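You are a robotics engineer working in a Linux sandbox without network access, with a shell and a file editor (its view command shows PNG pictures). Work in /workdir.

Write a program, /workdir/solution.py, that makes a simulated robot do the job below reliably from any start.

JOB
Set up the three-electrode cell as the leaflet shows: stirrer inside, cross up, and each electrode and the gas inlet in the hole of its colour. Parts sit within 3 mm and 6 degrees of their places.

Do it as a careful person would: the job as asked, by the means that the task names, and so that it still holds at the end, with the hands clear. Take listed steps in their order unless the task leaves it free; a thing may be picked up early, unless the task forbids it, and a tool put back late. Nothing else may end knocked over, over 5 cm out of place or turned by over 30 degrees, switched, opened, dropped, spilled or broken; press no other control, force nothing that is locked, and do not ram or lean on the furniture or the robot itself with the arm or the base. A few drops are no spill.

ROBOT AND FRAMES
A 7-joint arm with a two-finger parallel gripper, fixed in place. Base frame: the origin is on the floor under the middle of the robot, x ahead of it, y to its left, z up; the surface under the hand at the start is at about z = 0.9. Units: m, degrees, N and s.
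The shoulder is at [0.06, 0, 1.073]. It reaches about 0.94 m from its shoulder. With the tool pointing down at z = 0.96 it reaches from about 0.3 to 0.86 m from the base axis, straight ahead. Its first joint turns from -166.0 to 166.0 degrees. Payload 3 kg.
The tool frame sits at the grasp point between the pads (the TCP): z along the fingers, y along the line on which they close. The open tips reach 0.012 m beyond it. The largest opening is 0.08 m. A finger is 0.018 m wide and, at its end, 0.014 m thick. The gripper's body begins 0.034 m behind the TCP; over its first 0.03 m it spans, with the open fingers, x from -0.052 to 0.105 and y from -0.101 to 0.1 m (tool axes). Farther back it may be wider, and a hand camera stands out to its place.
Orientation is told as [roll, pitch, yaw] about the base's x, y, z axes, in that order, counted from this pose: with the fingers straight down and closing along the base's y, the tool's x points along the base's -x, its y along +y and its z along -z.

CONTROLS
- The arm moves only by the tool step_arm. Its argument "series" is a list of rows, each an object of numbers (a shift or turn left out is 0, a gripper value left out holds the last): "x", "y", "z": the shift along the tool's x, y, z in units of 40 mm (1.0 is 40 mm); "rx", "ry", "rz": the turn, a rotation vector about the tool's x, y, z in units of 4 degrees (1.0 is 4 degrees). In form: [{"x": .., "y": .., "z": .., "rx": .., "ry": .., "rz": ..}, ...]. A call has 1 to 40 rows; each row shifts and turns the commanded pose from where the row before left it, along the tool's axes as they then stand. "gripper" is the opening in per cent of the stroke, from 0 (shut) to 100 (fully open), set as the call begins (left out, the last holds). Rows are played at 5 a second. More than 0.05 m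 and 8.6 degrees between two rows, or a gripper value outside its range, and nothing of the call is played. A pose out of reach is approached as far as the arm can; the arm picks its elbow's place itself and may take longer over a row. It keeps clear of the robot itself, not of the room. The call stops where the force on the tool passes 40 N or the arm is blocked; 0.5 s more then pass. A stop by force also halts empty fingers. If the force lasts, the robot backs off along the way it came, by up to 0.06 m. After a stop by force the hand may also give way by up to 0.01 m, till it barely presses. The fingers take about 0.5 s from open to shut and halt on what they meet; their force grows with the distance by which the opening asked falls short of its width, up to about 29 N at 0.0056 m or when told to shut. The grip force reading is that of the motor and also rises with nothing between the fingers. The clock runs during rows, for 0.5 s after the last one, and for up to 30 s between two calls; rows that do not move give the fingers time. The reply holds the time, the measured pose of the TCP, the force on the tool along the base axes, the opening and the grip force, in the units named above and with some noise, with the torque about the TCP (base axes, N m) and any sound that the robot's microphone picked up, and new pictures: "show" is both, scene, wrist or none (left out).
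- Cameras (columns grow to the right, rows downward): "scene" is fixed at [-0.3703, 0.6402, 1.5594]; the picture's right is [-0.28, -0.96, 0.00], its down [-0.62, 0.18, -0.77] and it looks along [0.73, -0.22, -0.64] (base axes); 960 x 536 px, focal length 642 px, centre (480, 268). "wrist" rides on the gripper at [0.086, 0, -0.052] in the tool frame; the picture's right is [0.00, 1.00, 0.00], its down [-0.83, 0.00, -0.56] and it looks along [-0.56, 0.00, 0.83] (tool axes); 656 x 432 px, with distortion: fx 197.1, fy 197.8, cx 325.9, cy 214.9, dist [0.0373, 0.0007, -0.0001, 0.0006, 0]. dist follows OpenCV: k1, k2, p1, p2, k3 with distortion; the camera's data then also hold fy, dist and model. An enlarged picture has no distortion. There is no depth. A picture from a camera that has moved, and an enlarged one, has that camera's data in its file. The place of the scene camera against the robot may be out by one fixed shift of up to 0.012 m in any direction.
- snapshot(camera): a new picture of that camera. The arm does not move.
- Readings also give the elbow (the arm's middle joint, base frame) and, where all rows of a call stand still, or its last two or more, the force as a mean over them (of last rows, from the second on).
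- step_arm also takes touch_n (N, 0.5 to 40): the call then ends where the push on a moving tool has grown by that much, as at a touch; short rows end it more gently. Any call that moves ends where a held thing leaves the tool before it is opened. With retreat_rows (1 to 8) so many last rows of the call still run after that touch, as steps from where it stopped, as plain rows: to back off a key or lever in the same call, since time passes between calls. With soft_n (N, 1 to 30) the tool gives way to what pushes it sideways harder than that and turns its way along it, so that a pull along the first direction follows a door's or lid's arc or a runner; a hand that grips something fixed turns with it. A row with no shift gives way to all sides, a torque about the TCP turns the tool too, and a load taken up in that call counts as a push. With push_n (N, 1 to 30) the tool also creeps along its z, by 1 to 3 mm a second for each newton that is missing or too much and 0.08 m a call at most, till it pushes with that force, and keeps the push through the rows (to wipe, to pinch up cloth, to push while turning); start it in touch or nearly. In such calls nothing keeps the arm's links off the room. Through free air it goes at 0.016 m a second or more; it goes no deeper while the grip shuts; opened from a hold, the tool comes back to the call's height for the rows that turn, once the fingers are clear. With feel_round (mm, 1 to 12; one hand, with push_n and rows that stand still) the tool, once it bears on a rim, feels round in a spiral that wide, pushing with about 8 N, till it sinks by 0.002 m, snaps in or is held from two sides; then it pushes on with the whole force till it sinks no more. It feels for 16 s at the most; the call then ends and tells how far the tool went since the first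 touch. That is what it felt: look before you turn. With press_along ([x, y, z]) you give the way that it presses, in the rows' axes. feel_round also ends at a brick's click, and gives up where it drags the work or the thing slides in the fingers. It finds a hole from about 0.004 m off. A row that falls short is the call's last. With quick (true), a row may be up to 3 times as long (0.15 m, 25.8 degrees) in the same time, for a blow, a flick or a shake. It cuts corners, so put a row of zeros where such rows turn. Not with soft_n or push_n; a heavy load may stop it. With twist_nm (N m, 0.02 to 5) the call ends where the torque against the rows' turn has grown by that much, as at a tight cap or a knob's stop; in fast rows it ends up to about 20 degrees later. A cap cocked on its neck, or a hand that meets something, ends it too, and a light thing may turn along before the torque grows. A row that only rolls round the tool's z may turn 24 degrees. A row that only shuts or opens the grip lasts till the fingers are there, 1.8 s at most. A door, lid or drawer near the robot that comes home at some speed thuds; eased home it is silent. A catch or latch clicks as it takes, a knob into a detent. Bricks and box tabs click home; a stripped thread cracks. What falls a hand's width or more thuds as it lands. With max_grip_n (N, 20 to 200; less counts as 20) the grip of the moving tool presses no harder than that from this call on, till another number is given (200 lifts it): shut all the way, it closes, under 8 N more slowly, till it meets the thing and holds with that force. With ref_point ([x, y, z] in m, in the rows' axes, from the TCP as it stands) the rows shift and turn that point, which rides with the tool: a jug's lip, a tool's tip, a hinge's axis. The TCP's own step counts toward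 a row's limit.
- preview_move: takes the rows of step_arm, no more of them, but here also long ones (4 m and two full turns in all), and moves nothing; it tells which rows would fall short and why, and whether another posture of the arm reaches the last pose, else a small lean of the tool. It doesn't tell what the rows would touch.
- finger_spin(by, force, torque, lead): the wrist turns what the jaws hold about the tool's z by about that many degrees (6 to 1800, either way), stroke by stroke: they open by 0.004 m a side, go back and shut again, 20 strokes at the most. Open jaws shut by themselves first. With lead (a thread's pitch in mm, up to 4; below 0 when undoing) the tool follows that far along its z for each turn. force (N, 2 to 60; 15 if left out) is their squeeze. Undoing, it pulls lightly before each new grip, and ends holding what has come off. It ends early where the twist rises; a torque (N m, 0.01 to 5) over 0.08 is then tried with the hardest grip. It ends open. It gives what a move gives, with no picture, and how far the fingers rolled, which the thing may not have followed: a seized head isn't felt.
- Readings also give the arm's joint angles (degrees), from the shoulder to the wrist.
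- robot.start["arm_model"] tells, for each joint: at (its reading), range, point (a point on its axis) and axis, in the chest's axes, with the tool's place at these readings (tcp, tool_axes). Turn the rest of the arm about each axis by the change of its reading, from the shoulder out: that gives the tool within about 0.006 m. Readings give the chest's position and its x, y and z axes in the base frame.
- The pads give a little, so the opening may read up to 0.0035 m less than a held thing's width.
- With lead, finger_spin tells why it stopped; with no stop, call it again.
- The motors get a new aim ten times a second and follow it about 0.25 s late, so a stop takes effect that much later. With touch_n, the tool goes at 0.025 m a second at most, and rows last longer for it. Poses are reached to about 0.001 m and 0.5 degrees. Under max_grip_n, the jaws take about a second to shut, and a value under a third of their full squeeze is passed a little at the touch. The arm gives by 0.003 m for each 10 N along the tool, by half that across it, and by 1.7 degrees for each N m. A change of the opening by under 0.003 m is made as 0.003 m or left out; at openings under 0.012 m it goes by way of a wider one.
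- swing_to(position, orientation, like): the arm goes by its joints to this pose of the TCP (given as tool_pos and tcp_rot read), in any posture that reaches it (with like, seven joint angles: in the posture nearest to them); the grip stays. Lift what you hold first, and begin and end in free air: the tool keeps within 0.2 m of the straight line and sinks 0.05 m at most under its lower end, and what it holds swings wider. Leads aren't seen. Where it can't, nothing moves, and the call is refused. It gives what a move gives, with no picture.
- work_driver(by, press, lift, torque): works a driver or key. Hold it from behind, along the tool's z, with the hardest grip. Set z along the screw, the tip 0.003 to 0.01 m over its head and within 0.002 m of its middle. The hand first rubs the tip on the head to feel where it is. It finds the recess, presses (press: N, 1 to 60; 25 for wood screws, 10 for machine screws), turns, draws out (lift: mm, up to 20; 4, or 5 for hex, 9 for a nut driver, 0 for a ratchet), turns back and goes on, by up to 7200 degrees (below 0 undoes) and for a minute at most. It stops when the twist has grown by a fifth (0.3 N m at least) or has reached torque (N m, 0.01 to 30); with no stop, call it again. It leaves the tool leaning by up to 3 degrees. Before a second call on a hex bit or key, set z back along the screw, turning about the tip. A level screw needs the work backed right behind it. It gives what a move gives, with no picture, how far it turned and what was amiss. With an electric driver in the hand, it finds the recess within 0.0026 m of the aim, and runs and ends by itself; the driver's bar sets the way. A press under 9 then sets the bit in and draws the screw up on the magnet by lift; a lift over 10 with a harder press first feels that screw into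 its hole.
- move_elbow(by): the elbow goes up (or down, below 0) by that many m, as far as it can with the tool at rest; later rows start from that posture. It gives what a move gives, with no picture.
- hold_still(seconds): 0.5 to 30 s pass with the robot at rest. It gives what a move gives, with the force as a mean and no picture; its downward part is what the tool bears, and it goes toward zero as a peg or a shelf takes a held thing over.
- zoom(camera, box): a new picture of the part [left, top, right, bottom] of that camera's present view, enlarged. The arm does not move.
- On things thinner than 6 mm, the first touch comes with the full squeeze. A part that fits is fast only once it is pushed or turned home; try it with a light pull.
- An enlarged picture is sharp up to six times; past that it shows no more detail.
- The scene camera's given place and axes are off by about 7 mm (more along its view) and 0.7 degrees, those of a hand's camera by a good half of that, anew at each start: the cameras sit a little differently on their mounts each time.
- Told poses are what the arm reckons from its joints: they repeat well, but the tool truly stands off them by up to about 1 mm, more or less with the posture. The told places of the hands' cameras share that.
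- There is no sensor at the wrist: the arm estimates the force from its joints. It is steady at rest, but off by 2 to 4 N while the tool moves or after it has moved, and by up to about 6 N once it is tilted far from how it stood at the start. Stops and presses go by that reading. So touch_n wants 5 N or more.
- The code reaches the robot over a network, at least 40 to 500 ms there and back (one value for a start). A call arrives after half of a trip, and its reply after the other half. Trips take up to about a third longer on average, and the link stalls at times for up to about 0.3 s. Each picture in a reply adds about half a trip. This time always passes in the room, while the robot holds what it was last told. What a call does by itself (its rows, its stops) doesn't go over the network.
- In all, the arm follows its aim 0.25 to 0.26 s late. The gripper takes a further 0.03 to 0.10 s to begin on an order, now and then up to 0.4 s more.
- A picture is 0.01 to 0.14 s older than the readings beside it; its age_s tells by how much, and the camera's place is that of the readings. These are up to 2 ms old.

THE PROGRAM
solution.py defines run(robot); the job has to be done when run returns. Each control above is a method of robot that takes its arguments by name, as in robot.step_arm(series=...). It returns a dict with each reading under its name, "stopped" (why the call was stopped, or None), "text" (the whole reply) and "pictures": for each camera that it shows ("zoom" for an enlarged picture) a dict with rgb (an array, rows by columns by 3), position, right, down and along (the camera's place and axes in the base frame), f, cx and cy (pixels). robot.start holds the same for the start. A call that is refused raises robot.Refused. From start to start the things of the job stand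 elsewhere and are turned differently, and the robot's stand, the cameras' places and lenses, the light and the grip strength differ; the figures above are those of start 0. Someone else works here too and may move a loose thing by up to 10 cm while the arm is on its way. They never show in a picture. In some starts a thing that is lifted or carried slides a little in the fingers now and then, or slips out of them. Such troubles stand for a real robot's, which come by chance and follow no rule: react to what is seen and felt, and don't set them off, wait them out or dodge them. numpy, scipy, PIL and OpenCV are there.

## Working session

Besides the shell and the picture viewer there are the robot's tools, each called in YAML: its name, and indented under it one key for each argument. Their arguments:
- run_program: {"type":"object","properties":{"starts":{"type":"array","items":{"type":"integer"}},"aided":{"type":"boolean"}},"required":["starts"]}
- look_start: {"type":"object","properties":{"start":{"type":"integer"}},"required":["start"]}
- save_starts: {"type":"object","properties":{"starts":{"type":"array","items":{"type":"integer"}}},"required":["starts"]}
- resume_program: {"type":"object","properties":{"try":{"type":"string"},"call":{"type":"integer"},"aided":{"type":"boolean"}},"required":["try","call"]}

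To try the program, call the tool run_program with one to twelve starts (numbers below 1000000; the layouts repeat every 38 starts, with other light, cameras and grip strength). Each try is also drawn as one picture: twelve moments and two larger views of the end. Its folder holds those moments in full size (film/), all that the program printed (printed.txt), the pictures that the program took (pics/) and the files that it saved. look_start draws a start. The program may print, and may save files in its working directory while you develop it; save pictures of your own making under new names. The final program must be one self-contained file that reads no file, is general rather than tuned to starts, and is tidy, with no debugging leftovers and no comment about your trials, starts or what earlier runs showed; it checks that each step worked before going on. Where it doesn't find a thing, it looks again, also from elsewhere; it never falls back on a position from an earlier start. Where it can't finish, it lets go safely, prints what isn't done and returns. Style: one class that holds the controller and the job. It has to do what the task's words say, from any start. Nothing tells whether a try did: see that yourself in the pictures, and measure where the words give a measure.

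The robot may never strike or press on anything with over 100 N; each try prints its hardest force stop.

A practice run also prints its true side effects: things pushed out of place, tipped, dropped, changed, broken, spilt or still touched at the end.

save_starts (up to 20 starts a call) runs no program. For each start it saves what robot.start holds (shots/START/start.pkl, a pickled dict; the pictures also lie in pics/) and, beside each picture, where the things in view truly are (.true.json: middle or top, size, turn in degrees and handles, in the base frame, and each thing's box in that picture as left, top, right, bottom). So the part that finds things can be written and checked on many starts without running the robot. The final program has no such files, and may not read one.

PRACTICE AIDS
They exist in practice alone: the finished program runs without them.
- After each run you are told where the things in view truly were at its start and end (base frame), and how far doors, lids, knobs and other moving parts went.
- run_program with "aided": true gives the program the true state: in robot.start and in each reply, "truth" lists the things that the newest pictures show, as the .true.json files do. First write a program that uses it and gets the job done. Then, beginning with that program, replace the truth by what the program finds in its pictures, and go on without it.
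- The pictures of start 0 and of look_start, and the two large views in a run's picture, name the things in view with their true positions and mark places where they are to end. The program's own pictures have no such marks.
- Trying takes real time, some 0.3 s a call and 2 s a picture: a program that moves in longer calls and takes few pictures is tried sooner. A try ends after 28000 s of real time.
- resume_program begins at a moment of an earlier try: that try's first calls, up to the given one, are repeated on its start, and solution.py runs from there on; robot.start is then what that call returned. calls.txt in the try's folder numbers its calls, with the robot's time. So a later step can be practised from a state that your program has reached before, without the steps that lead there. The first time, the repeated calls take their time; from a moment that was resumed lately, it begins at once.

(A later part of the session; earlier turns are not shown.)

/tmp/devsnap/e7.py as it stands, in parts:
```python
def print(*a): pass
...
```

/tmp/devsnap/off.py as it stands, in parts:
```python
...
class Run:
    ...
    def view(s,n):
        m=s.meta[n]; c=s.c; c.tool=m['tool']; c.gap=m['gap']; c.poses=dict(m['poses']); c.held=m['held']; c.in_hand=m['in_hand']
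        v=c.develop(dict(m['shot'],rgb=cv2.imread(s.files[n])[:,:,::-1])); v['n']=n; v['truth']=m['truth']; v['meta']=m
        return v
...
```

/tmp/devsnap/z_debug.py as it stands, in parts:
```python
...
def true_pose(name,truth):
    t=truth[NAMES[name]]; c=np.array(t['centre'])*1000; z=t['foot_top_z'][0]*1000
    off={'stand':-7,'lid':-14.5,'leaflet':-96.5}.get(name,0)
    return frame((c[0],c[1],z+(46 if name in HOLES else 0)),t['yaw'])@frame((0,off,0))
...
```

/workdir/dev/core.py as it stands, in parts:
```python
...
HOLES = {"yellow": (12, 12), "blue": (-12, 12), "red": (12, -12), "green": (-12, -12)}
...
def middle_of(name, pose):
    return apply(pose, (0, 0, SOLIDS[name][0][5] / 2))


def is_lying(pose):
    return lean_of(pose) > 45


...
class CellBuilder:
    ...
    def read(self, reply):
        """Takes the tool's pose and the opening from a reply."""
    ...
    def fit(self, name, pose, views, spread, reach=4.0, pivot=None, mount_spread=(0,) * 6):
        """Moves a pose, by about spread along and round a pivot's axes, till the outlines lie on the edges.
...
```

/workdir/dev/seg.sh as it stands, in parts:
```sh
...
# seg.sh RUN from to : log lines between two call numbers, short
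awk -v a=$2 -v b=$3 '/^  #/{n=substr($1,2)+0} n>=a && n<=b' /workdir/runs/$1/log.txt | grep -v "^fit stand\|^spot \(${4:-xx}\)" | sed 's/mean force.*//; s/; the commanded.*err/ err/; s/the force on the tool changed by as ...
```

run_program:
  starts: [1011,1012,1013,1014,1015,1016,1017,1018,1019,1020,1021,1022]
  aided: true

```text
start 1011: the program ran to its end; ended at 369 s after 243 calls; force stops 0; side effects: none; picture: runs/062_start1011/film.png
truly, at the start (base frame, m): cell stand middle [0.423, 0.46, 0.957], turned 100.0 degrees; glass cell middle [0.366, 0.603, 0.93], turned -48.0 degrees; stirrer disc middle [0.157, 0.625, 0.907], turned -144.0 degrees; cell lid middle [0.24, 0.531, 0.909], turned -83.0 degrees; reference electrode middle [0.558, 0.381, 0.953], turned -80.0 degrees; working electrode middle [0.565, 0.341, 0.953], turned -80.0 degrees; gas inlet middle [0.572, 0.302, 0.954], turned -80.0 degrees; counter electrode middle [0.579, 0.263, 0.953], turned -80.0 degrees
truly, at the end (base frame, m): cell stand middle [0.423, 0.46, 0.957], turned 100.0 degrees; glass cell middle [0.43, 0.462, 0.96], turned -77.0 degrees; stirrer disc middle [0.429, 0.461, 0.94], turned -170.0 degrees; cell lid middle [0.415, 0.459, 0.992], turned 100.0 degrees; reference electrode middle [0.42, 0.448, 0.995], turned -50.0 degrees; working electrode middle [0.443, 0.452, 0.995], turned 25.0 degrees; gas inlet middle [0.416, 0.471, 0.996], turned -79.0 degrees; counter electrode middle [0.44, 0.475, 0.995], turned -105.0 degrees; electrode cell leaflet middle [0.637, 0.605, 1.033], turned -44.0 degrees; electrode holder middle [0.569, 0.322, 0.93], turned -80.0 degrees
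The cell is set up.
cpu 34 t 368 calls 243

start 1012: the program ran to its end; ended at 466 s after 287 calls; force stops 0; side effects: none; picture: runs/062_start1012/film.png
truly, at the start (base frame, m): cell stand middle [0.267, 0.483, 0.957], turned -44.0 degrees; glass cell middle [0.086, 0.497, 0.93], turned 58.0 degrees; stirrer disc middle [0.207, 0.832, 0.913], turned -172.0 degrees; cell lid middle [0.195, 0.602, 0.909], turned -147.0 degrees; reference electrode middle [0.347, 0.381, 0.953], turned -49.0 degrees; working electrode middle [0.373, 0.35, 0.953], turned -49.0 degrees; gas inlet middle [0.399, 0.32, 0.954], turned -49.0 degrees; counter electrode middle [0.425, 0.29, 0.953], turned -49.0 degrees; electrode holder middle [0.386, 0.335, 0.93], turned -49.0 degrees
truly, at the end (base frame, m): cell stand middle [0.267, 0.483, 0.957], turned -44.0 degrees; glass cell middle [0.263, 0.479, 0.96], turned 148.0 degrees; stirrer disc middle [0.263, 0.478, 0.94], turned -135.0 degrees; cell lid middle [0.273, 0.489, 0.992], turned -44.0 degrees; reference electrode middle [0.263, 0.496, 0.995], turned 7.0 degrees; working electrode middle [0.246, 0.479, 0.995], turned -109.0 degrees; gas inlet middle [0.28, 0.479, 0.996], turned -64.0 degrees; counter electrode middle [0.263, 0.462, 0.995], turned -49.0 degrees; electrode cell leaflet middle [0.466, 0.678, 1.033], turned -45.0 degrees; electrode holder middle [0.386, 0.335, 0.93], turned -49.0 degrees
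relay stirrer
draw stirrer [8.  3.3] -0.0 slant 0
not in yellow
The cell is set up.
cpu 46 t 466 calls 287

start 1013: the program ran to its end; ended at 362 s after 248 calls; force stops 0; side effects: none; picture: runs/062_start1013/film.png
truly, at the start (base frame, m): cell stand middle [0.541, 0.535, 0.957], turned 130.0 degrees; glass cell middle [0.384, 0.428, 0.93], turned -11.0 degrees; stirrer disc middle [0.352, 0.633, 0.907], turned 36.0 degrees; cell lid middle [0.307, 0.72, 0.915], turned -105.0 degrees; reference electrode middle [0.641, 0.389, 0.953], turned -52.0 degrees; working electrode middle [0.665, 0.358, 0.953], turned -52.0 degrees; gas inlet middle [0.69, 0.326, 0.954], turned -52.0 degrees; counter electrode middle [0.715, 0.295, 0.953], turned -52.0 degrees; electrode holder middle [0.678, 0.342, 0.93], turned -52.0 degrees
truly, at the end (base frame, m): cell stand middle [0.541, 0.535, 0.957], turned 130.0 degrees; glass cell middle [0.546, 0.54, 0.96], turned -1.0 degrees; stirrer disc middle [0.545, 0.54, 0.94], turned 130.0 degrees; cell lid middle [0.535, 0.53, 0.992], turned 130.0 degrees; reference electrode middle [0.544, 0.523, 0.995], turned 99.0 degrees; working electrode middle [0.563, 0.538, 0.995], turned -97.0 degrees; gas inlet middle [0.529, 0.54, 0.996], turned 38.0 degrees; counter electrode middle [0.548, 0.556, 0.995], turned -47.0 degrees; electrode holder middle [0.678, 0.343, 0.93], turned -52.0 degrees; electrode cell leaflet middle [0.722, 0.629, 1.033], turned -45.0 degrees
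The cell is set up.
cpu 34 t 362 calls 248

start 1014: the program ran to its end; ended at 417 s after 243 calls; force stops 0; side effects: none; picture: runs/062_start1014/film.png
truly, at the start (base frame, m): cell stand middle [0.251, 0.563, 0.957], turned 3.0 degrees; glass cell middle [0.028, 0.412, 0.93], turned 43.0 degrees; stirrer disc middle [0.011, 0.665, 0.913], turned 124.0 degrees; cell lid middle [0.301, 0.43, 0.909], turned -94.0 degrees; reference electrode middle [0.444, 0.527, 0.953], turned 27.0 degrees; working electrode middle [0.479, 0.545, 0.953], turned 27.0 degrees; gas inlet middle [0.515, 0.563, 0.954], turned 27.0 degrees; counter electrode middle [0.551, 0.581, 0.953], turned 27.0 degrees; lid rest middle [0.023, 0.602, 0.903], turned 9.0 degrees; electrode cell leaflet middle [0.325, 0.779, 1.033], turned 8.0 degrees
truly, at the end (base frame, m): cell stand middle [0.251, 0.563, 0.957], turned 3.0 degrees; glass cell middle [0.252, 0.556, 0.96], turned -179.0 degrees; stirrer disc middle [0.252, 0.556, 0.94], turned -177.0 degrees; cell lid middle [0.251, 0.57, 0.992], turned 4.0 degrees; reference electrode middle [0.24, 0.567, 0.995], turned -19.0 degrees; working electrode middle [0.241, 0.542, 0.995], turned 16.0 degrees; gas inlet middle [0.264, 0.568, 0.996], turned 60.0 degrees; counter electrode middle [0.265, 0.545, 0.995], turned 65.0 degrees; electrode cell leaflet middle [0.325, 0.779, 1.033], turned 8.0 degrees; electrode holder middle [0.497, 0.554, 0.93], turned 27.0 degrees; lid rest middle [0.023, 0.602, 0.903], turned 9.0 degrees
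The cell is set up.
cpu 34 t 417 calls 243

start 1015: the program ran to its end; ended at 412 s after 263 calls; force stops 0; side effects: none; picture: runs/062_start1015/film.png
truly, at the start (base frame, m): cell stand middle [0.281, 0.632, 0.957], turned 49.0 degrees; glass cell middle [0.351, 0.421, 0.93], turned 64.0 degrees; stirrer disc middle [0.319, 0.501, 0.907], turned -172.0 degrees; cell lid middle [0.081, 0.735, 0.915], turned 7.0 degrees; reference electrode middle [0.505, 0.462, 0.953], turned -60.0 degrees; working electrode middle [0.525, 0.428, 0.953], turned -60.0 degrees; gas inlet middle [0.545, 0.393, 0.954], turned -60.0 degrees; counter electrode middle [0.565, 0.358, 0.953], turned -60.0 degrees; electrode holder middle [0.535, 0.41, 0.93], turned -60.0 degrees
truly, at the end (base frame, m): cell stand middle [0.281, 0.632, 0.957], turned 49.0 degrees; glass cell middle [0.287, 0.627, 0.96], turned -9.0 degrees; stirrer disc middle [0.287, 0.627, 0.94], turned -127.0 degrees; cell lid middle [0.275, 0.637, 0.992], turned 50.0 degrees; reference electrode middle [0.269, 0.626, 0.995], turned 94.0 degrees; working electrode middle [0.288, 0.611, 0.995], turned -15.0 degrees; gas inlet middle [0.285, 0.644, 0.996], turned -35.0 degrees; counter electrode middle [0.303, 0.629, 0.995], turned 35.0 degrees; electrode cell leaflet middle [0.549, 0.69, 1.033], turned -40.0 degrees
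Trouble: the stirrer slipped out of the fingers.
The cell is set up.
cpu 47 t 412 calls 263

start 1016: the program ran to its end; ended at 348 s after 243 calls; force stops 0; side effects: none; picture: runs/062_start1016/film.png
truly, at the start (base frame, m): cell stand middle [0.406, 0.444, 0.957], turned -115.0 degrees; glass cell middle [0.134, 0.544, 0.93], turned 96.0 degrees; stirrer disc middle [0.269, 0.53, 0.907], turned -155.0 degrees; cell lid middle [0.315, 0.604, 0.909], turned -117.0 degrees; reference electrode middle [0.539, 0.378, 0.953], turned -41.0 degrees; working electrode middle [0.569, 0.351, 0.953], turned -41.0 degrees; gas inlet middle [0.599, 0.325, 0.954], turned -41.0 degrees; counter electrode middle [0.63, 0.299, 0.953], turned -41.0 degrees; electrode holder middle [0.584, 0.338, 0.93], turned -41.0 degrees
truly, at the end (base frame, m): cell stand middle [0.406, 0.444, 0.957], turned -115.0 degrees; glass cell middle [0.4, 0.447, 0.96], turned 125.0 degrees; stirrer disc middle [0.4, 0.447, 0.94], turned 153.0 degrees; cell lid middle [0.413, 0.441, 0.992], turned -116.0 degrees; reference electrode middle [0.416, 0.454, 0.995], turned -68.0 degrees; working electrode middle [0.395, 0.464, 0.995], turned 29.0 degrees; gas inlet middle [0.406, 0.432, 0.996], turned 4.0 degrees; counter electrode middle [0.384, 0.442, 0.995], turned -96.0 degrees; electrode cell leaflet middle [0.561, 0.615, 1.033], turned -40.0 degrees; electrode holder middle [0.584, 0.338, 0.93], turned -41.0 degrees
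The cell is set up.
cpu 34 t 348 calls 243

start 1017: the program ran to its end; ended at 348 s after 244 calls; force stops 0; side effects: none; picture: runs/062_start1017/film.png
truly, at the start (base frame, m): cell stand middle [0.422, 0.525, 0.957], turned 79.0 degrees; glass cell middle [0.265, 0.674, 0.93], turned -81.0 degrees; stirrer disc middle [0.156, 0.569, 0.907], turned -158.0 degrees; cell lid middle [0.161, 0.757, 0.915], turned 171.0 degrees; reference electrode middle [0.534, 0.374, 0.953], turned -8.0 degrees; working electrode middle [0.574, 0.369, 0.953], turned -8.0 degrees; gas inlet middle [0.613, 0.364, 0.954], turned -8.0 degrees; counter electrode middle [0.653, 0.358, 0.953], turned -8.0 degrees; electrode holder middle [0.593, 0.366, 0.93], turned -8.0 degrees
truly, at the end (base frame, m): cell stand middle [0.422, 0.525, 0.957], turned 79.0 degrees; glass cell middle [0.429, 0.524, 0.96], turned -143.0 degrees; stirrer disc middle [0.429, 0.524, 0.94], turned 169.0 degrees; cell lid middle [0.414, 0.526, 0.992], turned 78.0 degrees; reference electrode middle [0.414, 0.514, 0.995], turned 46.0 degrees; working electrode middle [0.438, 0.509, 0.995], turned 66.0 degrees; gas inlet middle [0.419, 0.537, 0.996], turned 20.0 degrees; counter electrode middle [0.443, 0.532, 0.995], turned -51.0 degrees; electrode holder middle [0.594, 0.366, 0.93], turned -8.0 degrees; electrode cell leaflet middle [0.523, 0.758, 1.033], turned -46.0 degrees
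The cell is set up.
cpu 34 t 348 calls 244

start 1018: the program ran to its end; ended at 395 s after 274 calls; force stops 0; side effects: none; picture: runs/062_start1018/film.png
truly, at the start (base frame, m): cell stand middle [0.561, 0.515, 0.957], turned -59.0 degrees; glass cell middle [0.405, 0.644, 0.93], turned 44.0 degrees; stirrer disc middle [0.409, 0.745, 0.91], turned -45.0 degrees; cell lid middle [0.317, 0.583, 0.909], turned 44.0 degrees; reference electrode middle [0.664, 0.428, 0.953], turned -37.0 degrees; working electrode middle [0.696, 0.404, 0.953], turned -37.0 degrees; gas inlet middle [0.728, 0.38, 0.954], turned -37.0 degrees; counter electrode middle [0.76, 0.356, 0.953], turned -37.0 degrees
truly, at the end (base frame, m): cell stand middle [0.561, 0.515, 0.957], turned -59.0 degrees; glass cell middle [0.555, 0.511, 0.96], turned 156.0 degrees; stirrer disc middle [0.555, 0.512, 0.94], turned -59.0 degrees; cell lid middle [0.567, 0.518, 0.992], turned -58.0 degrees; reference electrode middle [0.559, 0.527, 0.995], turned -29.0 degrees; working electrode middle [0.539, 0.514, 0.995], turned -92.0 degrees; gas inlet middle [0.571, 0.506, 0.996], turned 40.0 degrees; counter electrode middle [0.551, 0.494, 0.995], turned -61.0 degrees; electrode holder middle [0.712, 0.392, 0.93], turned -37.0 degrees
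relay stirrer
The cell is set up.
cpu 38 t 395 calls 274

start 1019: the program ran to its end; ended at 426 s after 278 calls; force stops 0; side effects: none; picture: runs/062_start1019/film.png
truly, at the start (base frame, m): cell stand middle [0.36, 0.533, 0.957], turned 17.0 degrees; glass cell middle [0.318, 0.687, 0.93], turned -123.0 degrees; stirrer disc middle [0.233, 0.701, 0.907], turned 129.0 degrees; cell lid middle [0.112, 0.743, 0.915], turned -158.0 degrees; reference electrode middle [0.464, 0.392, 0.953], turned -13.0 degrees; working electrode middle [0.503, 0.384, 0.953], turned -13.0 degrees; gas inlet middle [0.542, 0.375, 0.954], turned -13.0 degrees; counter electrode middle [0.581, 0.366, 0.953], turned -13.0 degrees; electrode holder middle [0.523, 0.379, 0.93], turned -13.0 degrees
truly, at the end (base frame, m): cell stand middle [0.36, 0.533, 0.957], turned 17.0 degrees; glass cell middle [0.362, 0.527, 0.96], turned -132.0 degrees; stirrer disc middle [0.362, 0.527, 0.94], turned 107.0 degrees; cell lid middle [0.358, 0.54, 0.992], turned 17.0 degrees; reference electrode middle [0.347, 0.534, 0.995], turned 5.0 degrees; working electrode middle [0.355, 0.511, 0.995], turned 0.0 degrees; gas inlet middle [0.37, 0.541, 0.996], turned 50.0 degrees; counter electrode middle [0.377, 0.518, 0.995], turned 50.0 degrees; electrode holder middle [0.522, 0.379, 0.93], turned -13.0 degrees; electrode cell leaflet middle [0.536, 0.749, 1.033], turned -45.0 degrees
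not in lid
Trouble: the reference electrode slipped out of the fingers.
The cell is set up.
cpu 41 t 426 calls 278

start 1020: the program ran to its end; ended at 411 s after 251 calls; force stops 0; side effects: none; picture: runs/062_start1020/film.png
truly, at the start (base frame, m): cell stand middle [0.427, 0.391, 0.957], turned -51.0 degrees; glass cell middle [0.281, 0.314, 0.93], turned -88.0 degrees; stirrer disc middle [0.256, 0.759, 0.907], turned 93.0 degrees; cell lid middle [0.169, 0.491, 0.909], turned -159.0 degrees; reference electrode middle [0.439, 0.208, 0.953], turned -36.0 degrees; working electrode middle [0.472, 0.184, 0.953], turned -36.0 degrees; gas inlet middle [0.504, 0.16, 0.954], turned -36.0 degrees; counter electrode middle [0.536, 0.136, 0.953], turned -36.0 degrees; lid rest middle [0.243, 0.624, 0.903], turned -45.0 degrees; electrode cell leaflet middle [0.617, 0.5, 1.033], turned -44.0 degrees
truly, at the end (base frame, m): cell stand middle [0.427, 0.391, 0.957], turned -51.0 degrees; glass cell middle [0.421, 0.387, 0.96], turned 36.0 degrees; stirrer disc middle [0.421, 0.387, 0.94], turned 129.0 degrees; cell lid middle [0.432, 0.396, 0.992], turned -52.0 degrees; reference electrode middle [0.423, 0.404, 0.995], turned 112.0 degrees; working electrode middle [0.404, 0.389, 0.995], turned -63.0 degrees; gas inlet middle [0.438, 0.385, 0.996], turned 38.0 degrees; counter electrode middle [0.419, 0.37, 0.995], turned -23.0 degrees; electrode cell leaflet middle [0.617, 0.5, 1.033], turned -44.0 degrees; electrode holder middle [0.487, 0.172, 0.93], turned -36.0 degrees
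The cell is set up.
cpu 38 t 411 calls 251

start 1021: the program ran to its end; ended at 481 s after 266 calls; force stops 0; side effects: none; picture: runs/062_start1021/film.png
truly, at the start (base frame, m): cell stand middle [0.303, 0.541, 0.957], turned -53.0 degrees; glass cell middle [0.386, 0.652, 0.93], turned 27.0 degrees; stirrer disc middle [0.227, 0.625, 0.907], turned -55.0 degrees; cell lid middle [0.132, 0.699, 0.915], turned 12.0 degrees; reference electrode middle [0.424, 0.442, 0.953], turned -38.0 degrees; working electrode middle [0.455, 0.417, 0.953], turned -38.0 degrees; gas inlet middle [0.486, 0.392, 0.954], turned -38.0 degrees; counter electrode middle [0.518, 0.367, 0.953], turned -38.0 degrees; electrode holder middle [0.471, 0.405, 0.93], turned -38.0 degrees
truly, at the end (base frame, m): cell stand middle [0.303, 0.541, 0.957], turned -53.0 degrees; glass cell middle [0.297, 0.537, 0.96], turned -176.0 degrees; stirrer disc middle [0.297, 0.537, 0.94], turned -53.0 degrees; cell lid middle [0.308, 0.546, 0.992], turned -54.0 degrees; reference electrode middle [0.299, 0.554, 0.995], turned -2.0 degrees; working electrode middle [0.279, 0.54, 0.995], turned 71.0 degrees; gas inlet middle [0.313, 0.534, 0.996], turned -62.0 degrees; counter electrode middle [0.294, 0.521, 0.995], turned -47.0 degrees; electrode holder middle [0.47, 0.404, 0.93], turned -38.0 degrees; electrode cell leaflet middle [0.528, 0.737, 1.033], turned -45.0 degrees; lid rest middle [0.16, 0.742, 0.903], turned -38.0 degrees
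not in yellow
The cell is set up.
cpu 37 t 480 calls 266

start 1022: the program ran to its end; ended at 409 s after 271 calls; force stops 0; side effects: none; picture: runs/062_start1022/film.png
truly, at the start (base frame, m): cell stand middle [0.394, 0.456, 0.957], turned -54.0 degrees; glass cell middle [0.372, 0.664, 0.93], turned -29.0 degrees; stirrer disc middle [0.351, 0.77, 0.907], turned -131.0 degrees; cell lid middle [0.146, 0.733, 0.912], turned -21.0 degrees; reference electrode middle [0.543, 0.355, 0.953], turned -58.0 degrees; working electrode middle [0.564, 0.322, 0.953], turned -58.0 degrees; gas inlet middle [0.586, 0.288, 0.954], turned -58.0 degrees; counter electrode middle [0.607, 0.254, 0.953], turned -58.0 degrees; electrode holder middle [0.575, 0.305, 0.93], turned -58.0 degrees
truly, at the end (base frame, m): cell stand middle [0.394, 0.456, 0.957], turned -54.0 degrees; glass cell middle [0.389, 0.452, 0.96], turned 88.0 degrees; stirrer disc middle [0.388, 0.453, 0.94], turned 36.0 degrees; cell lid middle [0.4, 0.461, 0.992], turned -54.0 degrees; reference electrode middle [0.391, 0.469, 0.995], turned -7.0 degrees; working electrode middle [0.371, 0.455, 0.995], turned -107.0 degrees; gas inlet middle [0.405, 0.449, 0.996], turned -77.0 degrees; counter electrode middle [0.386, 0.435, 0.995], turned -41.0 degrees; electrode cell leaflet middle [0.636, 0.646, 1.033], turned -43.0 degrees; electrode holder middle [0.575, 0.305, 0.93], turned -58.0 degrees
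relay stirrer
The cell is set up.
cpu 38 t 409 calls 271
```

```bash
cd /workdir/runs; for d in 062_start1012 062_start1021; do echo "== $d"; awk '/===== yellow/{f=1} f' $d/log.txt | grep -m1 -B13 -A12 -E "PRINT not in yellow" | grep -E "touch_n|see |fit lid" | sed 's/mean force.*//; s/; the commanded.*err/ err/; s/the force on the tool changed by as much as was asked/TOUCH/; s/  */ /g; s/'"'"'//g; s/rows //; s/{touch_n: 7.0}//; s/ w 0.0[0-9]* [0-9.]*//; s/\] \[[^]]*\]$/]/' | cut -c1-140; done
```

```text
== 062_start1012
see yellow 165 [-0. 0.3 -0.1] [ 0. -0.2 -0. ] prior ERR -0.5 0.1 0.0 lean 0.2/0
fit lid [168] share 1.00 moved [-1.3 -0.9 0.3] ERR -0.6 -0.3 0.3 a-0.0 lean 0.1/0
fit lid [168] share 1.00 moved [-1.3 -0.9 0.3] ERR -0.6 -0.3 0.3 a-0.0 lean 0.1/0
see yellow 169 [-0. 0.3 -0. ] [ 0. -0.3 0. ] prior ERR -0.6 -0.5 -0.4 lean 0.3/0
 #171 t293 3  [ 280.1 478.4 1072.5] [0.3, -0.4, 86.5] F [0.6, 0.2, -0.4] err [0.2 0.3 0.3]
 #172 t294 3  [ 279.1 477.7 1066. ] [0.4, -0.4, 86.5] F [-0.3, -0.4, 0.2] err [-0.6 -0.6 -0.2]
 #173 t296 8  [ 279.5 478.2 1056.6] [0.3, -0.4, 86.5] F [-0.6, -0.5, -0.4] err [-0. -0.3 0.4]
 #174 t299 15  [ 279.9 478.7 1035.7] [0.3, -0.4, 86.5] F [-1.2, -0.7, -0.2] stopped in row 9: TOUCH err [ 0.6 0.1 20. ]
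fit lid [177] share 1.00 moved [0.3 0. 0.1] ERR -0.3 -0.2 0.4 a-0.3 lean 0.1/0
fit lid [177] share 1.00 moved [0.3 0. 0.1] ERR -0.3 -0.2 0.4 a-0.3 lean 0.1/0
see yellow 178 [-0. 0. -0.] [-0. -0.3 -0. ] prior ERR -0.4 0.0 0.0 lean 0.2/0
 #180 t306 4  [ 279.3 478. 1072.5] [-0.1, -0.2, 86.0] F [-0.8, 0.6, 1.7] err [-0.5 -0.3 0.2]
 #181 t307 3  [ 279.7 478.3 1065.9] [-0.1, -0.2, 86.0] F [-0.6, 0.8, -0.4] err [-0.1 0.1 -0.4]
 #182 t309 8  [ 279.5 478.7 1055.7] [-0.1, -0.2, 86.0] F [-1.2, 1.1, -0.5] err [ 0.3 -0.2 -0.6]
 #183 t313 15  [ 279.8 478.2 1017.8] [-0.1, -0.3, 86.0] F [-1.2, 0.2, 2.5] err [-0.2 0.2 2. ]
== 062_start1021
see yellow 135 [-0.1 0.1 1.3] [ 0. -3.6 0. ] prior ERR 0.0 -2.1 2.7 lean 0.2/0
fit lid [138] share 1.00 moved [-0.6 -1.1 0.2] ERR 0.2 -0.2 0.7 a0.1 lean 0.0/0
fit lid [138] share 1.00 moved [-0.6 -1.1 0.2] ERR 0.2 -0.2 0.7 a0.1 lean 0.0/0
see yellow 139 [-0. 0.1 -0.1] [-0. -0.6 0. ] prior ERR -0.3 -2.6 2.5 lean 0.3/0
 #141 t263 4  [ 313.1 533.9 1072. ] [-0.4, -0.5, 86.7] F [0.8, 0.8, 0.5] err [-0. -0.2 -0.6]
 #142 t264 3  [ 313.3 533.9 1067.5] [-0.4, -0.5, 86.7] F [0.1, 0.2, 0.6] err [-0. -0. 0.9]
 #143 t267 9  [ 313.4 533.9 1056. ] [-0.4, -0.5, 86.7] F [-0.6, 0.3, 0.5] err [-0. 0.1 -0.6]
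 #144 t270 15  [ 313.3 533.8 1037.5] [-0.4, -0.4, 86.7] F [-0.2, -2.1, 0.4] stopped in row 9: TOUCH err [ 0. 0.1 21.4]
fit lid [147] share 1.00 moved [0.1 1.3 0.2] ERR -0.5 -0.1 1.0 a0.4 lean 0.1/0
fit lid [147] share 1.00 moved [0.1 1.3 0.2] ERR -0.5 -0.1 1.0 a0.4 lean 0.1/0
see yellow 148 [-0. 0. -0.1] [-0. -0.5 -0. ] prior ERR -0.7 -1.5 3.0 lean 0.4/1
 #150 t278 3  [ 313.6 535.3 1073.1] [-0.3, 0.0, 86.2] F [-0.5, -0.2, 0.6] err [-0.2 0.1 0.3]
 #151 t279 3  [ 313.4 536.2 1066.5] [-0.3, -0.1, 86.2] F [0.2, -0.1, 0.3] err [ 0.6 -0.2 -0.3]
 #152 t282 8  [ 313.3 535.6 1056.3] [-0.3, 0.0, 86.2] F [0.9, -1.7, 0.2] err [ 0.1 -0.2 -0.5]
 #153 t284 15  [ 313.8 535. 1039.7] [-0.3, -0.1, 86.2] F [0.0, -1.2, 0.4] stopped in row 8: TOUCH err [-0.6 0.4 23.4]
```

```bash
cd /workdir/runs; awk '/===== yellow/{f=1} f' 062_start1021/log.txt | grep -E "yellow|PRINT" | cut -c1-130 | head -24; echo; for f in 06[02]*/log.txt 05[45]*/log.txt; do grep -E "^fit (yellow|blue|red|green) \[[0-9]+, " $f | sed "s|^|${f%%/*} |"; done | python3 -c "
import sys,numpy as np
R=[]
for l in sys.stdin:
    e=l.split('ERR')[1].split()
    try: v=np.array(e[:3],float)
    except: continue
    R.append(v)
    if np.linalg.norm(v[:2])>1.5: print(l.strip()[:140])
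R=np.array(R); print(len(R),R.mean(0),R.std(0))"
```

```text
===== yellow
spot yellow [120, 121, 122, 123] 6 ERR 1.0 0.5 0.6 lean 0.0/0
spot yellow [126] 2 ERR 0.5 -0.2 0.6 lean 0.0/0
grip yellow r 579 roll 67 slant 0 30 True room 16.4
spot yellow [128] 2 ERR -0.5 -1.4 0.6 lean 0.0/0
fit yellow [126, 128] share 0.71 moved [-0.1  0.5  0.2] ERR -0.2 -2.2 2.7 lean 0.2/0
see yellow 135 [-0.1  0.1  1.3] [ 0.  -3.6  0. ] prior ERR 0.0 -2.1 2.7 lean 0.2/0
see yellow 139 [-0.   0.1 -0.1] [-0.  -0.6  0. ] prior ERR -0.3 -2.6 2.5 lean 0.3/0
PRINT not in yellow
see yellow 148 [-0.   0.  -0.1] [-0.  -0.5 -0. ] prior ERR -0.7 -1.5 3.0 lean 0.4/1
PRINT not in yellow
see yellow 157 [-0.  -0.  -0.1] [ 0.  -0.5  0. ] prior ERR -0.4 -2.2 2.6 lean 0.3/0
fit yellow [166] share 0.77 moved [ 0.7 -0.3  0. ] ERR 0.0 -0.5 1.0 lean 0.1/0
fit yellow [258] share 0.88 moved [ 0.2 -0.8  0. ] ERR 0.4 -0.1 1.0 lean 0.1/0
PRINT The cell is set up.
PRINT cpu 37 t 480 calls 266

060_start1002 fit yellow [151, 153] share 0.82 moved [-0.2 -0.1 -0.3] ERR -1.9 0.7 1.3 lean 0.4/0
060_start1002 fit blue [181, 183] share 0.71 moved [-0.2 -0.1 -0.3] ERR -1.6 -0.2 0.4 lean 0.2/0
060_start1004 fit red [183, 185] share 0.80 moved [-0.2 -0.1 -0.3] ERR -0.8 -1.3 0.4 lean 0.1/0
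062_start1013 fit blue [156, 158] share 1.00 moved [ 0.2 -0.1 -0. ] ERR -1.3 1.2 0.7 lean 0.6/0
062_start1014 fit green [211, 213] share 0.84 moved [0.2 0.2 0.2] ERR 1.5 -0.2 1.0 lean 0.2/0
062_start1018 fit red [212, 214] share 1.00 moved [0.2 0.2 0. ] ERR -1.5 0.5 1.9 lean 0.4/0
062_start1018 fit green [242, 244] share 1.00 moved [ 0.2 -0.  -0.2] ERR -1.8 1.1 2.3 lean 1.0/0
062_start1021 fit yellow [126, 128] share 0.71 moved [-0.1  0.5  0.2] ERR -0.2 -2.2 2.7 lean 0.2/0
129 [-0.10387597 -0.23410853  0.59224806] [0.60647707 0.57459067 0.88129682]
```

```bash
cd /workdir/dev; cat > /tmp/d.py <<'E'
exec(open('/workdir/dev/off.py').read())
A=[];B=[]
for d in sorted(glob.glob('/workdir/runs/06[02]_*')):
    R=Run(d.split('/')[-1]); c=R.c
    for name,ns,P,m,sh in R.fits:
        if name in HOLES and len(ns)==2 and not is_lying(P):
            vs=[R.view(n) for n in ns]; T=true_pose(name,vs[1]['truth'])
            if abs(T[2,3]-960)>1.5: continue
            S=[x for x in R.fits if x[0]==name and x[1]==[ns[1]]][-1][2]
            Q,s2,_=c.fit(name,S,vs,(3,3,0.3,1.5,1.5,0),2)
            A.append((middle_of(name,P)-middle_of(name,T))); B.append((middle_of(name,Q)-middle_of(name,T)))
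A=np.array(A);B=np.array(B)
for X in (A,B):
    r=norm(X[:,:2],axis=1); print(len(X),X.mean(0).round(2),X.std(0).round(2),'r pct',np.percentile(r,[50,75,90,97,100]).round(2))
E
python3 /tmp/d.py
```

```text
93 [-0.23 -0.19  0.79] [0.67 0.6  0.76] r pct [0.71 1.11 1.46 1.93 2.3 ]
93 [-0.21 -0.18  0.72] [0.64 0.58 0.66] r pct [0.67 1.13 1.46 1.85 2.21]
```

run_program:
  starts: [1023,1024,1025,1026,1027,1028,1029,1030,1031,1032,1033,1034]
  aided: true

```text
start 1023: the program ran to its end; ended at 489 s after 304 calls; force stops 0; side effects: none; picture: runs/063_start1023/film.png
truly, at the start (base frame, m): cell stand middle [0.211, 0.509, 0.957], turned -55.0 degrees; glass cell middle [0.257, 0.681, 0.93], turned 116.0 degrees; stirrer disc middle [0.097, 0.858, 0.907], turned 88.0 degrees; cell lid middle [0.05, 0.56, 0.909], turned 1.0 degrees; reference electrode middle [0.391, 0.361, 0.953], turned -7.0 degrees; working electrode middle [0.431, 0.356, 0.953], turned -7.0 degrees; gas inlet middle [0.47, 0.351, 0.954], turned -7.0 degrees; counter electrode middle [0.51, 0.346, 0.953], turned -7.0 degrees
truly, at the end (base frame, m): cell stand middle [0.211, 0.509, 0.957], turned -55.0 degrees; glass cell middle [0.205, 0.506, 0.96], turned -134.0 degrees; stirrer disc middle [0.205, 0.506, 0.94], turned 35.0 degrees; cell lid middle [0.217, 0.514, 0.992], turned -55.0 degrees; reference electrode middle [0.208, 0.523, 0.995], turned 107.0 degrees; working electrode middle [0.188, 0.509, 0.995], turned 113.0 degrees; gas inlet middle [0.222, 0.503, 0.996], turned 62.0 degrees; counter electrode middle [0.202, 0.489, 0.995], turned -17.0 degrees; lid rest middle [0.136, 0.73, 0.903], turned -45.0 degrees; electrode cell leaflet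 middle [0.529, 0.647, 1.033], turned -40.0 degrees
relay stirrer
draw stirrer [3.8 0.3] 1.0 slant 0
not in lid
The cell is set up.
cpu 43 t 488 calls 304

start 1024: the program ran to its end; ended at 403 s after 272 calls; force stops 0; side effects: none; picture: runs/063_start1024/film.png
truly, at the start (base frame, m): cell stand middle [0.71, 0.039, 0.957], turned -100.0 degrees; glass cell middle [0.799, 0.173, 0.93], turned 36.0 degrees; stirrer disc middle [0.831, 0.297, 0.907], turned 22.0 degrees; cell lid middle [0.676, 0.401, 0.913], turned 14.0 degrees; reference electrode middle [0.727, -0.139, 0.953], turned -108.0 degrees; working electrode middle [0.714, -0.177, 0.953], turned -108.0 degrees; gas inlet middle [0.702, -0.215, 0.954], turned -108.0 degrees; counter electrode middle [0.69, -0.253, 0.953], turned -108.0 degrees
truly, at the end (base frame, m): cell stand middle [0.71, 0.039, 0.957], turned -100.0 degrees; glass cell middle [0.703, 0.041, 0.96], turned 151.0 degrees; stirrer disc middle [0.703, 0.041, 0.94], turned -100.0 degrees; cell lid middle [0.718, 0.038, 0.992], turned -100.0 degrees; reference electrode middle [0.717, 0.051, 0.995], turned -49.0 degrees; working electrode middle [0.694, 0.055, 0.995], turned -154.0 degrees; gas inlet middle [0.713, 0.027, 0.996], turned -122.0 degrees; counter electrode middle [0.689, 0.032, 0.995], turned -104.0 degrees; electrode holder middle [0.708, -0.196, 0.93], turned -108.0 degrees
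relay stirrer
The cell is set up.
cpu 37 t 402 calls 272

start 1025: the program ran to its end; ended at 409 s after 267 calls; force stops 0; side effects: none; picture: runs/063_start1025/film.png
truly, at the start (base frame, m): cell stand middle [0.458, 0.51, 0.957], turned 126.0 degrees; glass cell middle [0.39, 0.646, 0.93], turned -113.0 degrees; stirrer disc middle [0.338, 0.594, 0.907], turned -79.0 degrees; cell lid middle [0.301, 0.805, 0.915], turned -156.0 degrees; reference electrode middle [0.613, 0.48, 0.953], turned -78.0 degrees; working electrode middle [0.621, 0.441, 0.953], turned -78.0 degrees; gas inlet middle [0.629, 0.402, 0.954], turned -78.0 degrees; counter electrode middle [0.637, 0.363, 0.953], turned -78.0 degrees; electrode holder middle [0.625, 0.422, 0.93], turned -78.0 degrees
truly, at the end (base frame, m): cell stand middle [0.458, 0.51, 0.957], turned 126.0 degrees; glass cell middle [0.464, 0.514, 0.96], turned -138.0 degrees; stirrer disc middle [0.464, 0.515, 0.94], turned -56.0 degrees; cell lid middle [0.452, 0.506, 0.992], turned 127.0 degrees; reference electrode middle [0.461, 0.498, 0.995], turned -26.0 degrees; working electrode middle [0.48, 0.513, 0.995], turned -137.0 degrees; gas inlet middle [0.446, 0.517, 0.996], turned -77.0 degrees; counter electrode middle [0.466, 0.532, 0.995], turned -77.0 degrees; electrode holder middle [0.625, 0.422, 0.93], turned -78.0 degrees
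Trouble: the glass is not where it was.
draw stirrer [-0.1 -0.1] -4.0 slant 0
The cell is set up.
cpu 42 t 408 calls 267

start 1026: the program ran to its end; ended at 374 s after 243 calls; force stops 0; side effects: none; picture: runs/063_start1026/film.png
truly, at the start (base frame, m): cell stand middle [0.325, 0.544, 0.957], turned -52.0 degrees; glass cell middle [0.112, 0.605, 0.93], turned 64.0 degrees; stirrer disc middle [0.071, 0.702, 0.907], turned 132.0 degrees; cell lid middle [0.284, 0.706, 0.909], turned 8.0 degrees; reference electrode middle [0.423, 0.42, 0.953], turned -73.0 degrees; working electrode middle [0.434, 0.382, 0.953], turned -73.0 degrees; gas inlet middle [0.446, 0.343, 0.954], turned -73.0 degrees; counter electrode middle [0.457, 0.305, 0.953], turned -73.0 degrees; electrode holder middle [0.44, 0.363, 0.93], turned -73.0 degrees; lid rest middle [0.172, 0.766, 0.903], turned -45.0 degrees
truly, at the end (base frame, m): cell stand middle [0.325, 0.544, 0.957], turned -52.0 degrees; glass cell middle [0.32, 0.54, 0.96], turned 147.0 degrees; stirrer disc middle [0.32, 0.54, 0.94], turned 128.0 degrees; cell lid middle [0.331, 0.549, 0.992], turned -52.0 degrees; reference electrode middle [0.322, 0.556, 0.995], turned -10.0 degrees; working electrode middle [0.302, 0.542, 0.995], turned 40.0 degrees; gas inlet middle [0.336, 0.538, 0.996], turned -70.0 degrees; counter electrode middle [0.318, 0.523, 0.995], turned -81.0 degrees; electrode holder middle [0.44, 0.363, 0.93], turned -73.0 degrees; electrode cell leaflet middle [0.549, 0.674, 1.033], turned -45.0 degrees
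The cell is set up.
cpu 35 t 373 calls 243

start 1027: the program ran to its end; ended at 637 s after 341 calls; force stops 0; side effects: none; picture: runs/063_start1027/film.png
truly, at the start (base frame, m): cell stand middle [0.423, 0.515, 0.957], turned -38.0 degrees; glass cell middle [0.357, 0.637, 0.93], turned -57.0 degrees; stirrer disc middle [0.45, 0.825, 0.907], turned 22.0 degrees; cell lid middle [0.27, 0.582, 0.909], turned -116.0 degrees; reference electrode middle [0.497, 0.421, 0.953], turned -33.0 degrees; working electrode middle [0.531, 0.399, 0.953], turned -33.0 degrees; gas inlet middle [0.564, 0.377, 0.954], turned -33.0 degrees; counter electrode middle [0.598, 0.356, 0.953], turned -33.0 degrees; lid rest middle [0.278, 0.73, 0.903], turned -45.0 degrees
truly, at the end (base frame, m): cell stand middle [0.423, 0.515, 0.957], turned -38.0 degrees; glass cell middle [0.418, 0.51, 0.96], turned 50.0 degrees; stirrer disc middle [0.418, 0.51, 0.94], turned -128.0 degrees; cell lid middle [0.427, 0.521, 0.992], turned -38.0 degrees; reference electrode middle [0.416, 0.527, 0.995], turned 5.0 degrees; working electrode middle [0.401, 0.508, 0.995], turned -76.0 degrees; gas inlet middle [0.435, 0.512, 0.996], turned 39.0 degrees; counter electrode middle [0.42, 0.493, 0.995], turned -25.0 degrees; electrode holder middle [0.547, 0.388, 0.93], turned -33.0 degrees; electrode cell leaflet middle [0.645, 0.632, 1.033], turned -36.0 degrees
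draw stirrer [-39.7 -22.4] 0.0 slant 50
draw stirrer [  0.4 -79. ] -0.0 slant 45
draw stirrer [-39.  -22.5] 0.0 slant 15
relay stirrer
Trouble: the lid slipped out of the fingers.
The cell is set up.
cpu 82 t 636 calls 341

start 1028: the program ran to its end; ended at 407 s after 265 calls; force stops 0; side effects: none; picture: runs/063_start1028/film.png
truly, at the start (base frame, m): cell stand middle [0.368, 0.57, 0.957], turned -116.0 degrees; glass cell middle [0.225, 0.805, 0.93], turned 169.0 degrees; stirrer disc middle [0.431, 0.667, 0.907], turned 117.0 degrees; cell lid middle [0.365, 0.768, 0.915], turned 26.0 degrees; reference electrode middle [0.551, 0.549, 0.953], turned -36.0 degrees; working electrode middle [0.583, 0.526, 0.953], turned -36.0 degrees; gas inlet middle [0.616, 0.503, 0.954], turned -36.0 degrees; counter electrode middle [0.648, 0.479, 0.953], turned -36.0 degrees
truly, at the end (base frame, m): cell stand middle [0.368, 0.57, 0.957], turned -116.0 degrees; glass cell middle [0.362, 0.573, 0.96], turned -142.0 degrees; stirrer disc middle [0.362, 0.572, 0.94], turned -26.0 degrees; cell lid middle [0.375, 0.566, 0.992], turned -115.0 degrees; reference electrode middle [0.378, 0.578, 0.995], turned -86.0 degrees; working electrode middle [0.356, 0.589, 0.995], turned 14.0 degrees; gas inlet middle [0.368, 0.556, 0.996], turned -21.0 degrees; counter electrode middle [0.346, 0.567, 0.995], turned 76.0 degrees
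relay stirrer
Trouble: the stirrer slipped out of the fingers.
The cell is set up.
cpu 43 t 407 calls 265

start 1029: the program ran to its end; ended at 449 s after 292 calls; force stops 0; side effects: none; picture: runs/063_start1029/film.png
truly, at the start (base frame, m): cell stand middle [0.441, 0.483, 0.957], turned 136.0 degrees; glass cell middle [0.385, 0.692, 0.93], turned 33.0 degrees; stirrer disc middle [0.315, 0.626, 0.907], turned 122.0 degrees; cell lid middle [0.281, 0.516, 0.909], turned 165.0 degrees; reference electrode middle [0.535, 0.4, 0.953], turned -65.0 degrees; working electrode middle [0.551, 0.364, 0.953], turned -65.0 degrees; gas inlet middle [0.568, 0.328, 0.954], turned -65.0 degrees; counter electrode middle [0.585, 0.291, 0.953], turned -65.0 degrees; electrode holder middle [0.56, 0.346, 0.93], turned -65.0 degrees
truly, at the end (base frame, m): cell stand middle [0.441, 0.483, 0.957], turned 136.0 degrees; glass cell middle [0.447, 0.489, 0.96], turned 34.0 degrees; stirrer disc middle [0.447, 0.489, 0.94], turned 137.0 degrees; cell lid middle [0.436, 0.478, 0.992], turned 136.0 degrees; reference electrode middle [0.447, 0.471, 0.995], turned -180.0 degrees; working electrode middle [0.463, 0.489, 0.995], turned -115.0 degrees; gas inlet middle [0.43, 0.488, 0.996], turned -74.0 degrees; counter electrode middle [0.446, 0.505, 0.995], turned -54.0 degrees; electrode holder middle [0.559, 0.346, 0.93], turned -65.0 degrees; electrode cell leaflet middle [0.607, 0.678, 1.033], turned -45.0 degrees
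Trouble: the fingers did not close on the stirrer as they should.
not in yellow
The cell is set up.
cpu 42 t 449 calls 292

start 1030: the program ran to its end; ended at 497 s after 277 calls; force stops 0; side effects: none; picture: runs/063_start1030/film.png
truly, at the start (base frame, m): cell stand middle [0.256, 0.539, 0.957], turned 19.0 degrees; glass cell middle [0.298, 0.701, 0.93], turned 3.0 degrees; stirrer disc middle [0.21, 0.672, 0.907], turned -133.0 degrees; cell lid middle [0.043, 0.825, 0.909], turned 45.0 degrees; reference electrode middle [0.487, 0.449, 0.953], turned -25.0 degrees; working electrode middle [0.523, 0.433, 0.953], turned -25.0 degrees; gas inlet middle [0.56, 0.416, 0.954], turned -25.0 degrees; counter electrode middle [0.596, 0.399, 0.953], turned -25.0 degrees; lid rest middle [0.172, 0.766, 0.903], turned -45.0 degrees
truly, at the end (base frame, m): cell stand middle [0.256, 0.539, 0.957], turned 19.0 degrees; glass cell middle [0.258, 0.533, 0.96], turned -152.0 degrees; stirrer disc middle [0.258, 0.534, 0.94], turned -71.0 degrees; cell lid middle [0.254, 0.547, 0.992], turned 20.0 degrees; reference electrode middle [0.243, 0.54, 0.995], turned -20.0 degrees; working electrode middle [0.252, 0.518, 0.995], turned -10.0 degrees; gas inlet middle [0.266, 0.548, 0.996], turned 64.0 degrees; counter electrode middle [0.274, 0.526, 0.995], turned 40.0 degrees; electrode cell leaflet middle [0.501, 0.713, 1.033], turned -45.0 degrees; lid rest middle [0.172, 0.766, 0.903], turned -45.0 degrees
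not in lid
The cell is set up.
cpu 36 t 496 calls 277

start 1031: the program ran to its end; ended at 435 s after 269 calls; force stops 0; side effects: none; picture: runs/063_start1031/film.png
truly, at the start (base frame, m): cell stand middle [0.434, 0.49, 0.957], turned -74.0 degrees; glass cell middle [0.33, 0.586, 0.93], turned -145.0 degrees; stirrer disc middle [0.399, 0.646, 0.907], turned 121.0 degrees; cell lid middle [0.466, 0.697, 0.909], turned -116.0 degrees; reference electrode middle [0.625, 0.523, 0.953], turned -46.0 degrees; working electrode middle [0.652, 0.495, 0.953], turned -46.0 degrees; gas inlet middle [0.68, 0.466, 0.954], turned -46.0 degrees; counter electrode middle [0.708, 0.437, 0.953], turned -46.0 degrees; electrode holder middle [0.666, 0.48, 0.93], turned -46.0 degrees
truly, at the end (base frame, m): cell stand middle [0.434, 0.49, 0.957], turned -74.0 degrees; glass cell middle [0.427, 0.488, 0.96], turned -72.0 degrees; stirrer disc middle [0.428, 0.488, 0.94], turned 106.0 degrees; cell lid middle [0.442, 0.492, 0.992], turned -74.0 degrees; reference electrode middle [0.436, 0.503, 0.995], turned -35.0 degrees; working electrode middle [0.413, 0.496, 0.995], turned 53.0 degrees; gas inlet middle [0.443, 0.48, 0.996], turned -75.0 degrees; counter electrode middle [0.419, 0.474, 0.995], turned -65.0 degrees; electrode holder middle [0.666, 0.481, 0.93], turned -46.0 degrees
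Trouble: the glass is not where it was.
not in lid
The cell is set up.
cpu 41 t 435 calls 269

start 1032: the program ran to its end; ended at 414 s after 244 calls; force stops 0; side effects: none; picture: runs/063_start1032/film.png
truly, at the start (base frame, m): cell stand middle [0.291, 0.53, 0.957], turned 172.0 degrees; glass cell middle [0.132, 0.733, 0.93], turned -14.0 degrees; stirrer disc middle [-0.014, 0.718, 0.907], turned 162.0 degrees; cell lid middle [0.146, 0.44, 0.909], turned 92.0 degrees; reference electrode middle [0.45, 0.483, 0.953], turned 16.0 degrees; working electrode middle [0.488, 0.494, 0.953], turned 16.0 degrees; gas inlet middle [0.526, 0.505, 0.954], turned 16.0 degrees; counter electrode middle [0.565, 0.517, 0.953], turned 16.0 degrees; electrode holder middle [0.507, 0.5, 0.93], turned 16.0 degrees
truly, at the end (base frame, m): cell stand middle [0.291, 0.53, 0.957], turned 172.0 degrees; glass cell middle [0.292, 0.536, 0.96], turned 179.0 degrees; stirrer disc middle [0.293, 0.536, 0.94], turned 82.0 degrees; cell lid middle [0.29, 0.522, 0.992], turned 172.0 degrees; reference electrode middle [0.303, 0.523, 0.995], turned 140.0 degrees; working electrode middle [0.306, 0.547, 0.995], turned -6.0 degrees; gas inlet middle [0.279, 0.526, 0.996], turned 53.0 degrees; counter electrode middle [0.282, 0.55, 0.995], turned 49.0 degrees; electrode cell leaflet middle [0.398, 0.754, 1.033], turned 2.0 degrees; electrode holder middle [0.508, 0.499, 0.93], turned 17.0 degrees
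The cell is set up.
cpu 37 t 413 calls 244

start 1033: the program ran to its end; ended at 418 s after 255 calls; force stops 0; side effects: none; picture: runs/063_start1033/film.png
truly, at the start (base frame, m): cell stand middle [0.414, 0.518, 0.957], turned -103.0 degrees; glass cell middle [0.295, 0.365, 0.93], turned 133.0 degrees; stirrer disc middle [0.239, 0.516, 0.907], turned 167.0 degrees; cell lid middle [0.206, 0.769, 0.909], turned -18.0 degrees; reference electrode middle [0.581, 0.322, 0.953], turned -60.0 degrees; working electrode middle [0.601, 0.287, 0.953], turned -60.0 degrees; gas inlet middle [0.621, 0.252, 0.954], turned -60.0 degrees; counter electrode middle [0.641, 0.218, 0.953], turned -60.0 degrees; electrode holder middle [0.611, 0.27, 0.93], turned -60.0 degrees
truly, at the end (base frame, m): cell stand middle [0.414, 0.518, 0.957], turned -103.0 degrees; glass cell middle [0.408, 0.52, 0.96], turned -161.0 degrees; stirrer disc middle [0.408, 0.521, 0.94], turned 165.0 degrees; cell lid middle [0.422, 0.517, 0.992], turned -105.0 degrees; reference electrode middle [0.422, 0.53, 0.995], turned -55.0 degrees; working electrode middle [0.399, 0.536, 0.995], turned 20.0 degrees; gas inlet middle [0.416, 0.507, 0.996], turned -104.0 degrees; counter electrode middle [0.393, 0.513, 0.995], turned -99.0 degrees; electrode cell leaflet middle [0.607, 0.607, 1.033], turned -45.0 degrees; lid rest middle [0.278, 0.66, 0.903], turned -45.0 degrees
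The cell is set up.
cpu 37 t 418 calls 255

start 1034: the program ran to its end; ended at 450 s after 270 calls; force stops 0; side effects: none; picture: runs/063_start1034/film.png
truly, at the start (base frame, m): cell stand middle [0.218, 0.52, 0.957], turned 38.0 degrees; glass cell middle [0.356, 0.587, 0.93], turned -45.0 degrees; stirrer disc middle [0.111, 0.561, 0.907], turned 101.0 degrees; cell lid middle [-0.02, 0.607, 0.909], turned -116.0 degrees; reference electrode middle [0.325, 0.384, 0.953], turned -5.0 degrees; working electrode middle [0.365, 0.38, 0.953], turned -5.0 degrees; gas inlet middle [0.404, 0.376, 0.954], turned -5.0 degrees; counter electrode middle [0.444, 0.372, 0.953], turned -5.0 degrees; lid rest middle [0.136, 0.73, 0.903], turned -45.0 degrees
truly, at the end (base frame, m): cell stand middle [0.218, 0.52, 0.957], turned 38.0 degrees; glass cell middle [0.222, 0.514, 0.96], turned 47.0 degrees; stirrer disc middle [0.222, 0.514, 0.94], turned -53.0 degrees; cell lid middle [0.213, 0.525, 0.992], turned 37.0 degrees; reference electrode middle [0.205, 0.516, 0.995], turned 12.0 degrees; working electrode middle [0.22, 0.496, 0.995], turned 17.0 degrees; gas inlet middle [0.224, 0.531, 0.996], turned 71.0 degrees; counter electrode middle [0.239, 0.511, 0.995], turned 77.0 degrees; electrode holder middle [0.385, 0.378, 0.93], turned -5.0 degrees; lid rest middle [0.136, 0.73, 0.903], turned -45.0 degrees; electrode cell leaflet middle [0.548, 0.636, 1.033], turned -42.0 degrees
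relay stirrer
The cell is set up.
cpu 42 t 449 calls 270
```

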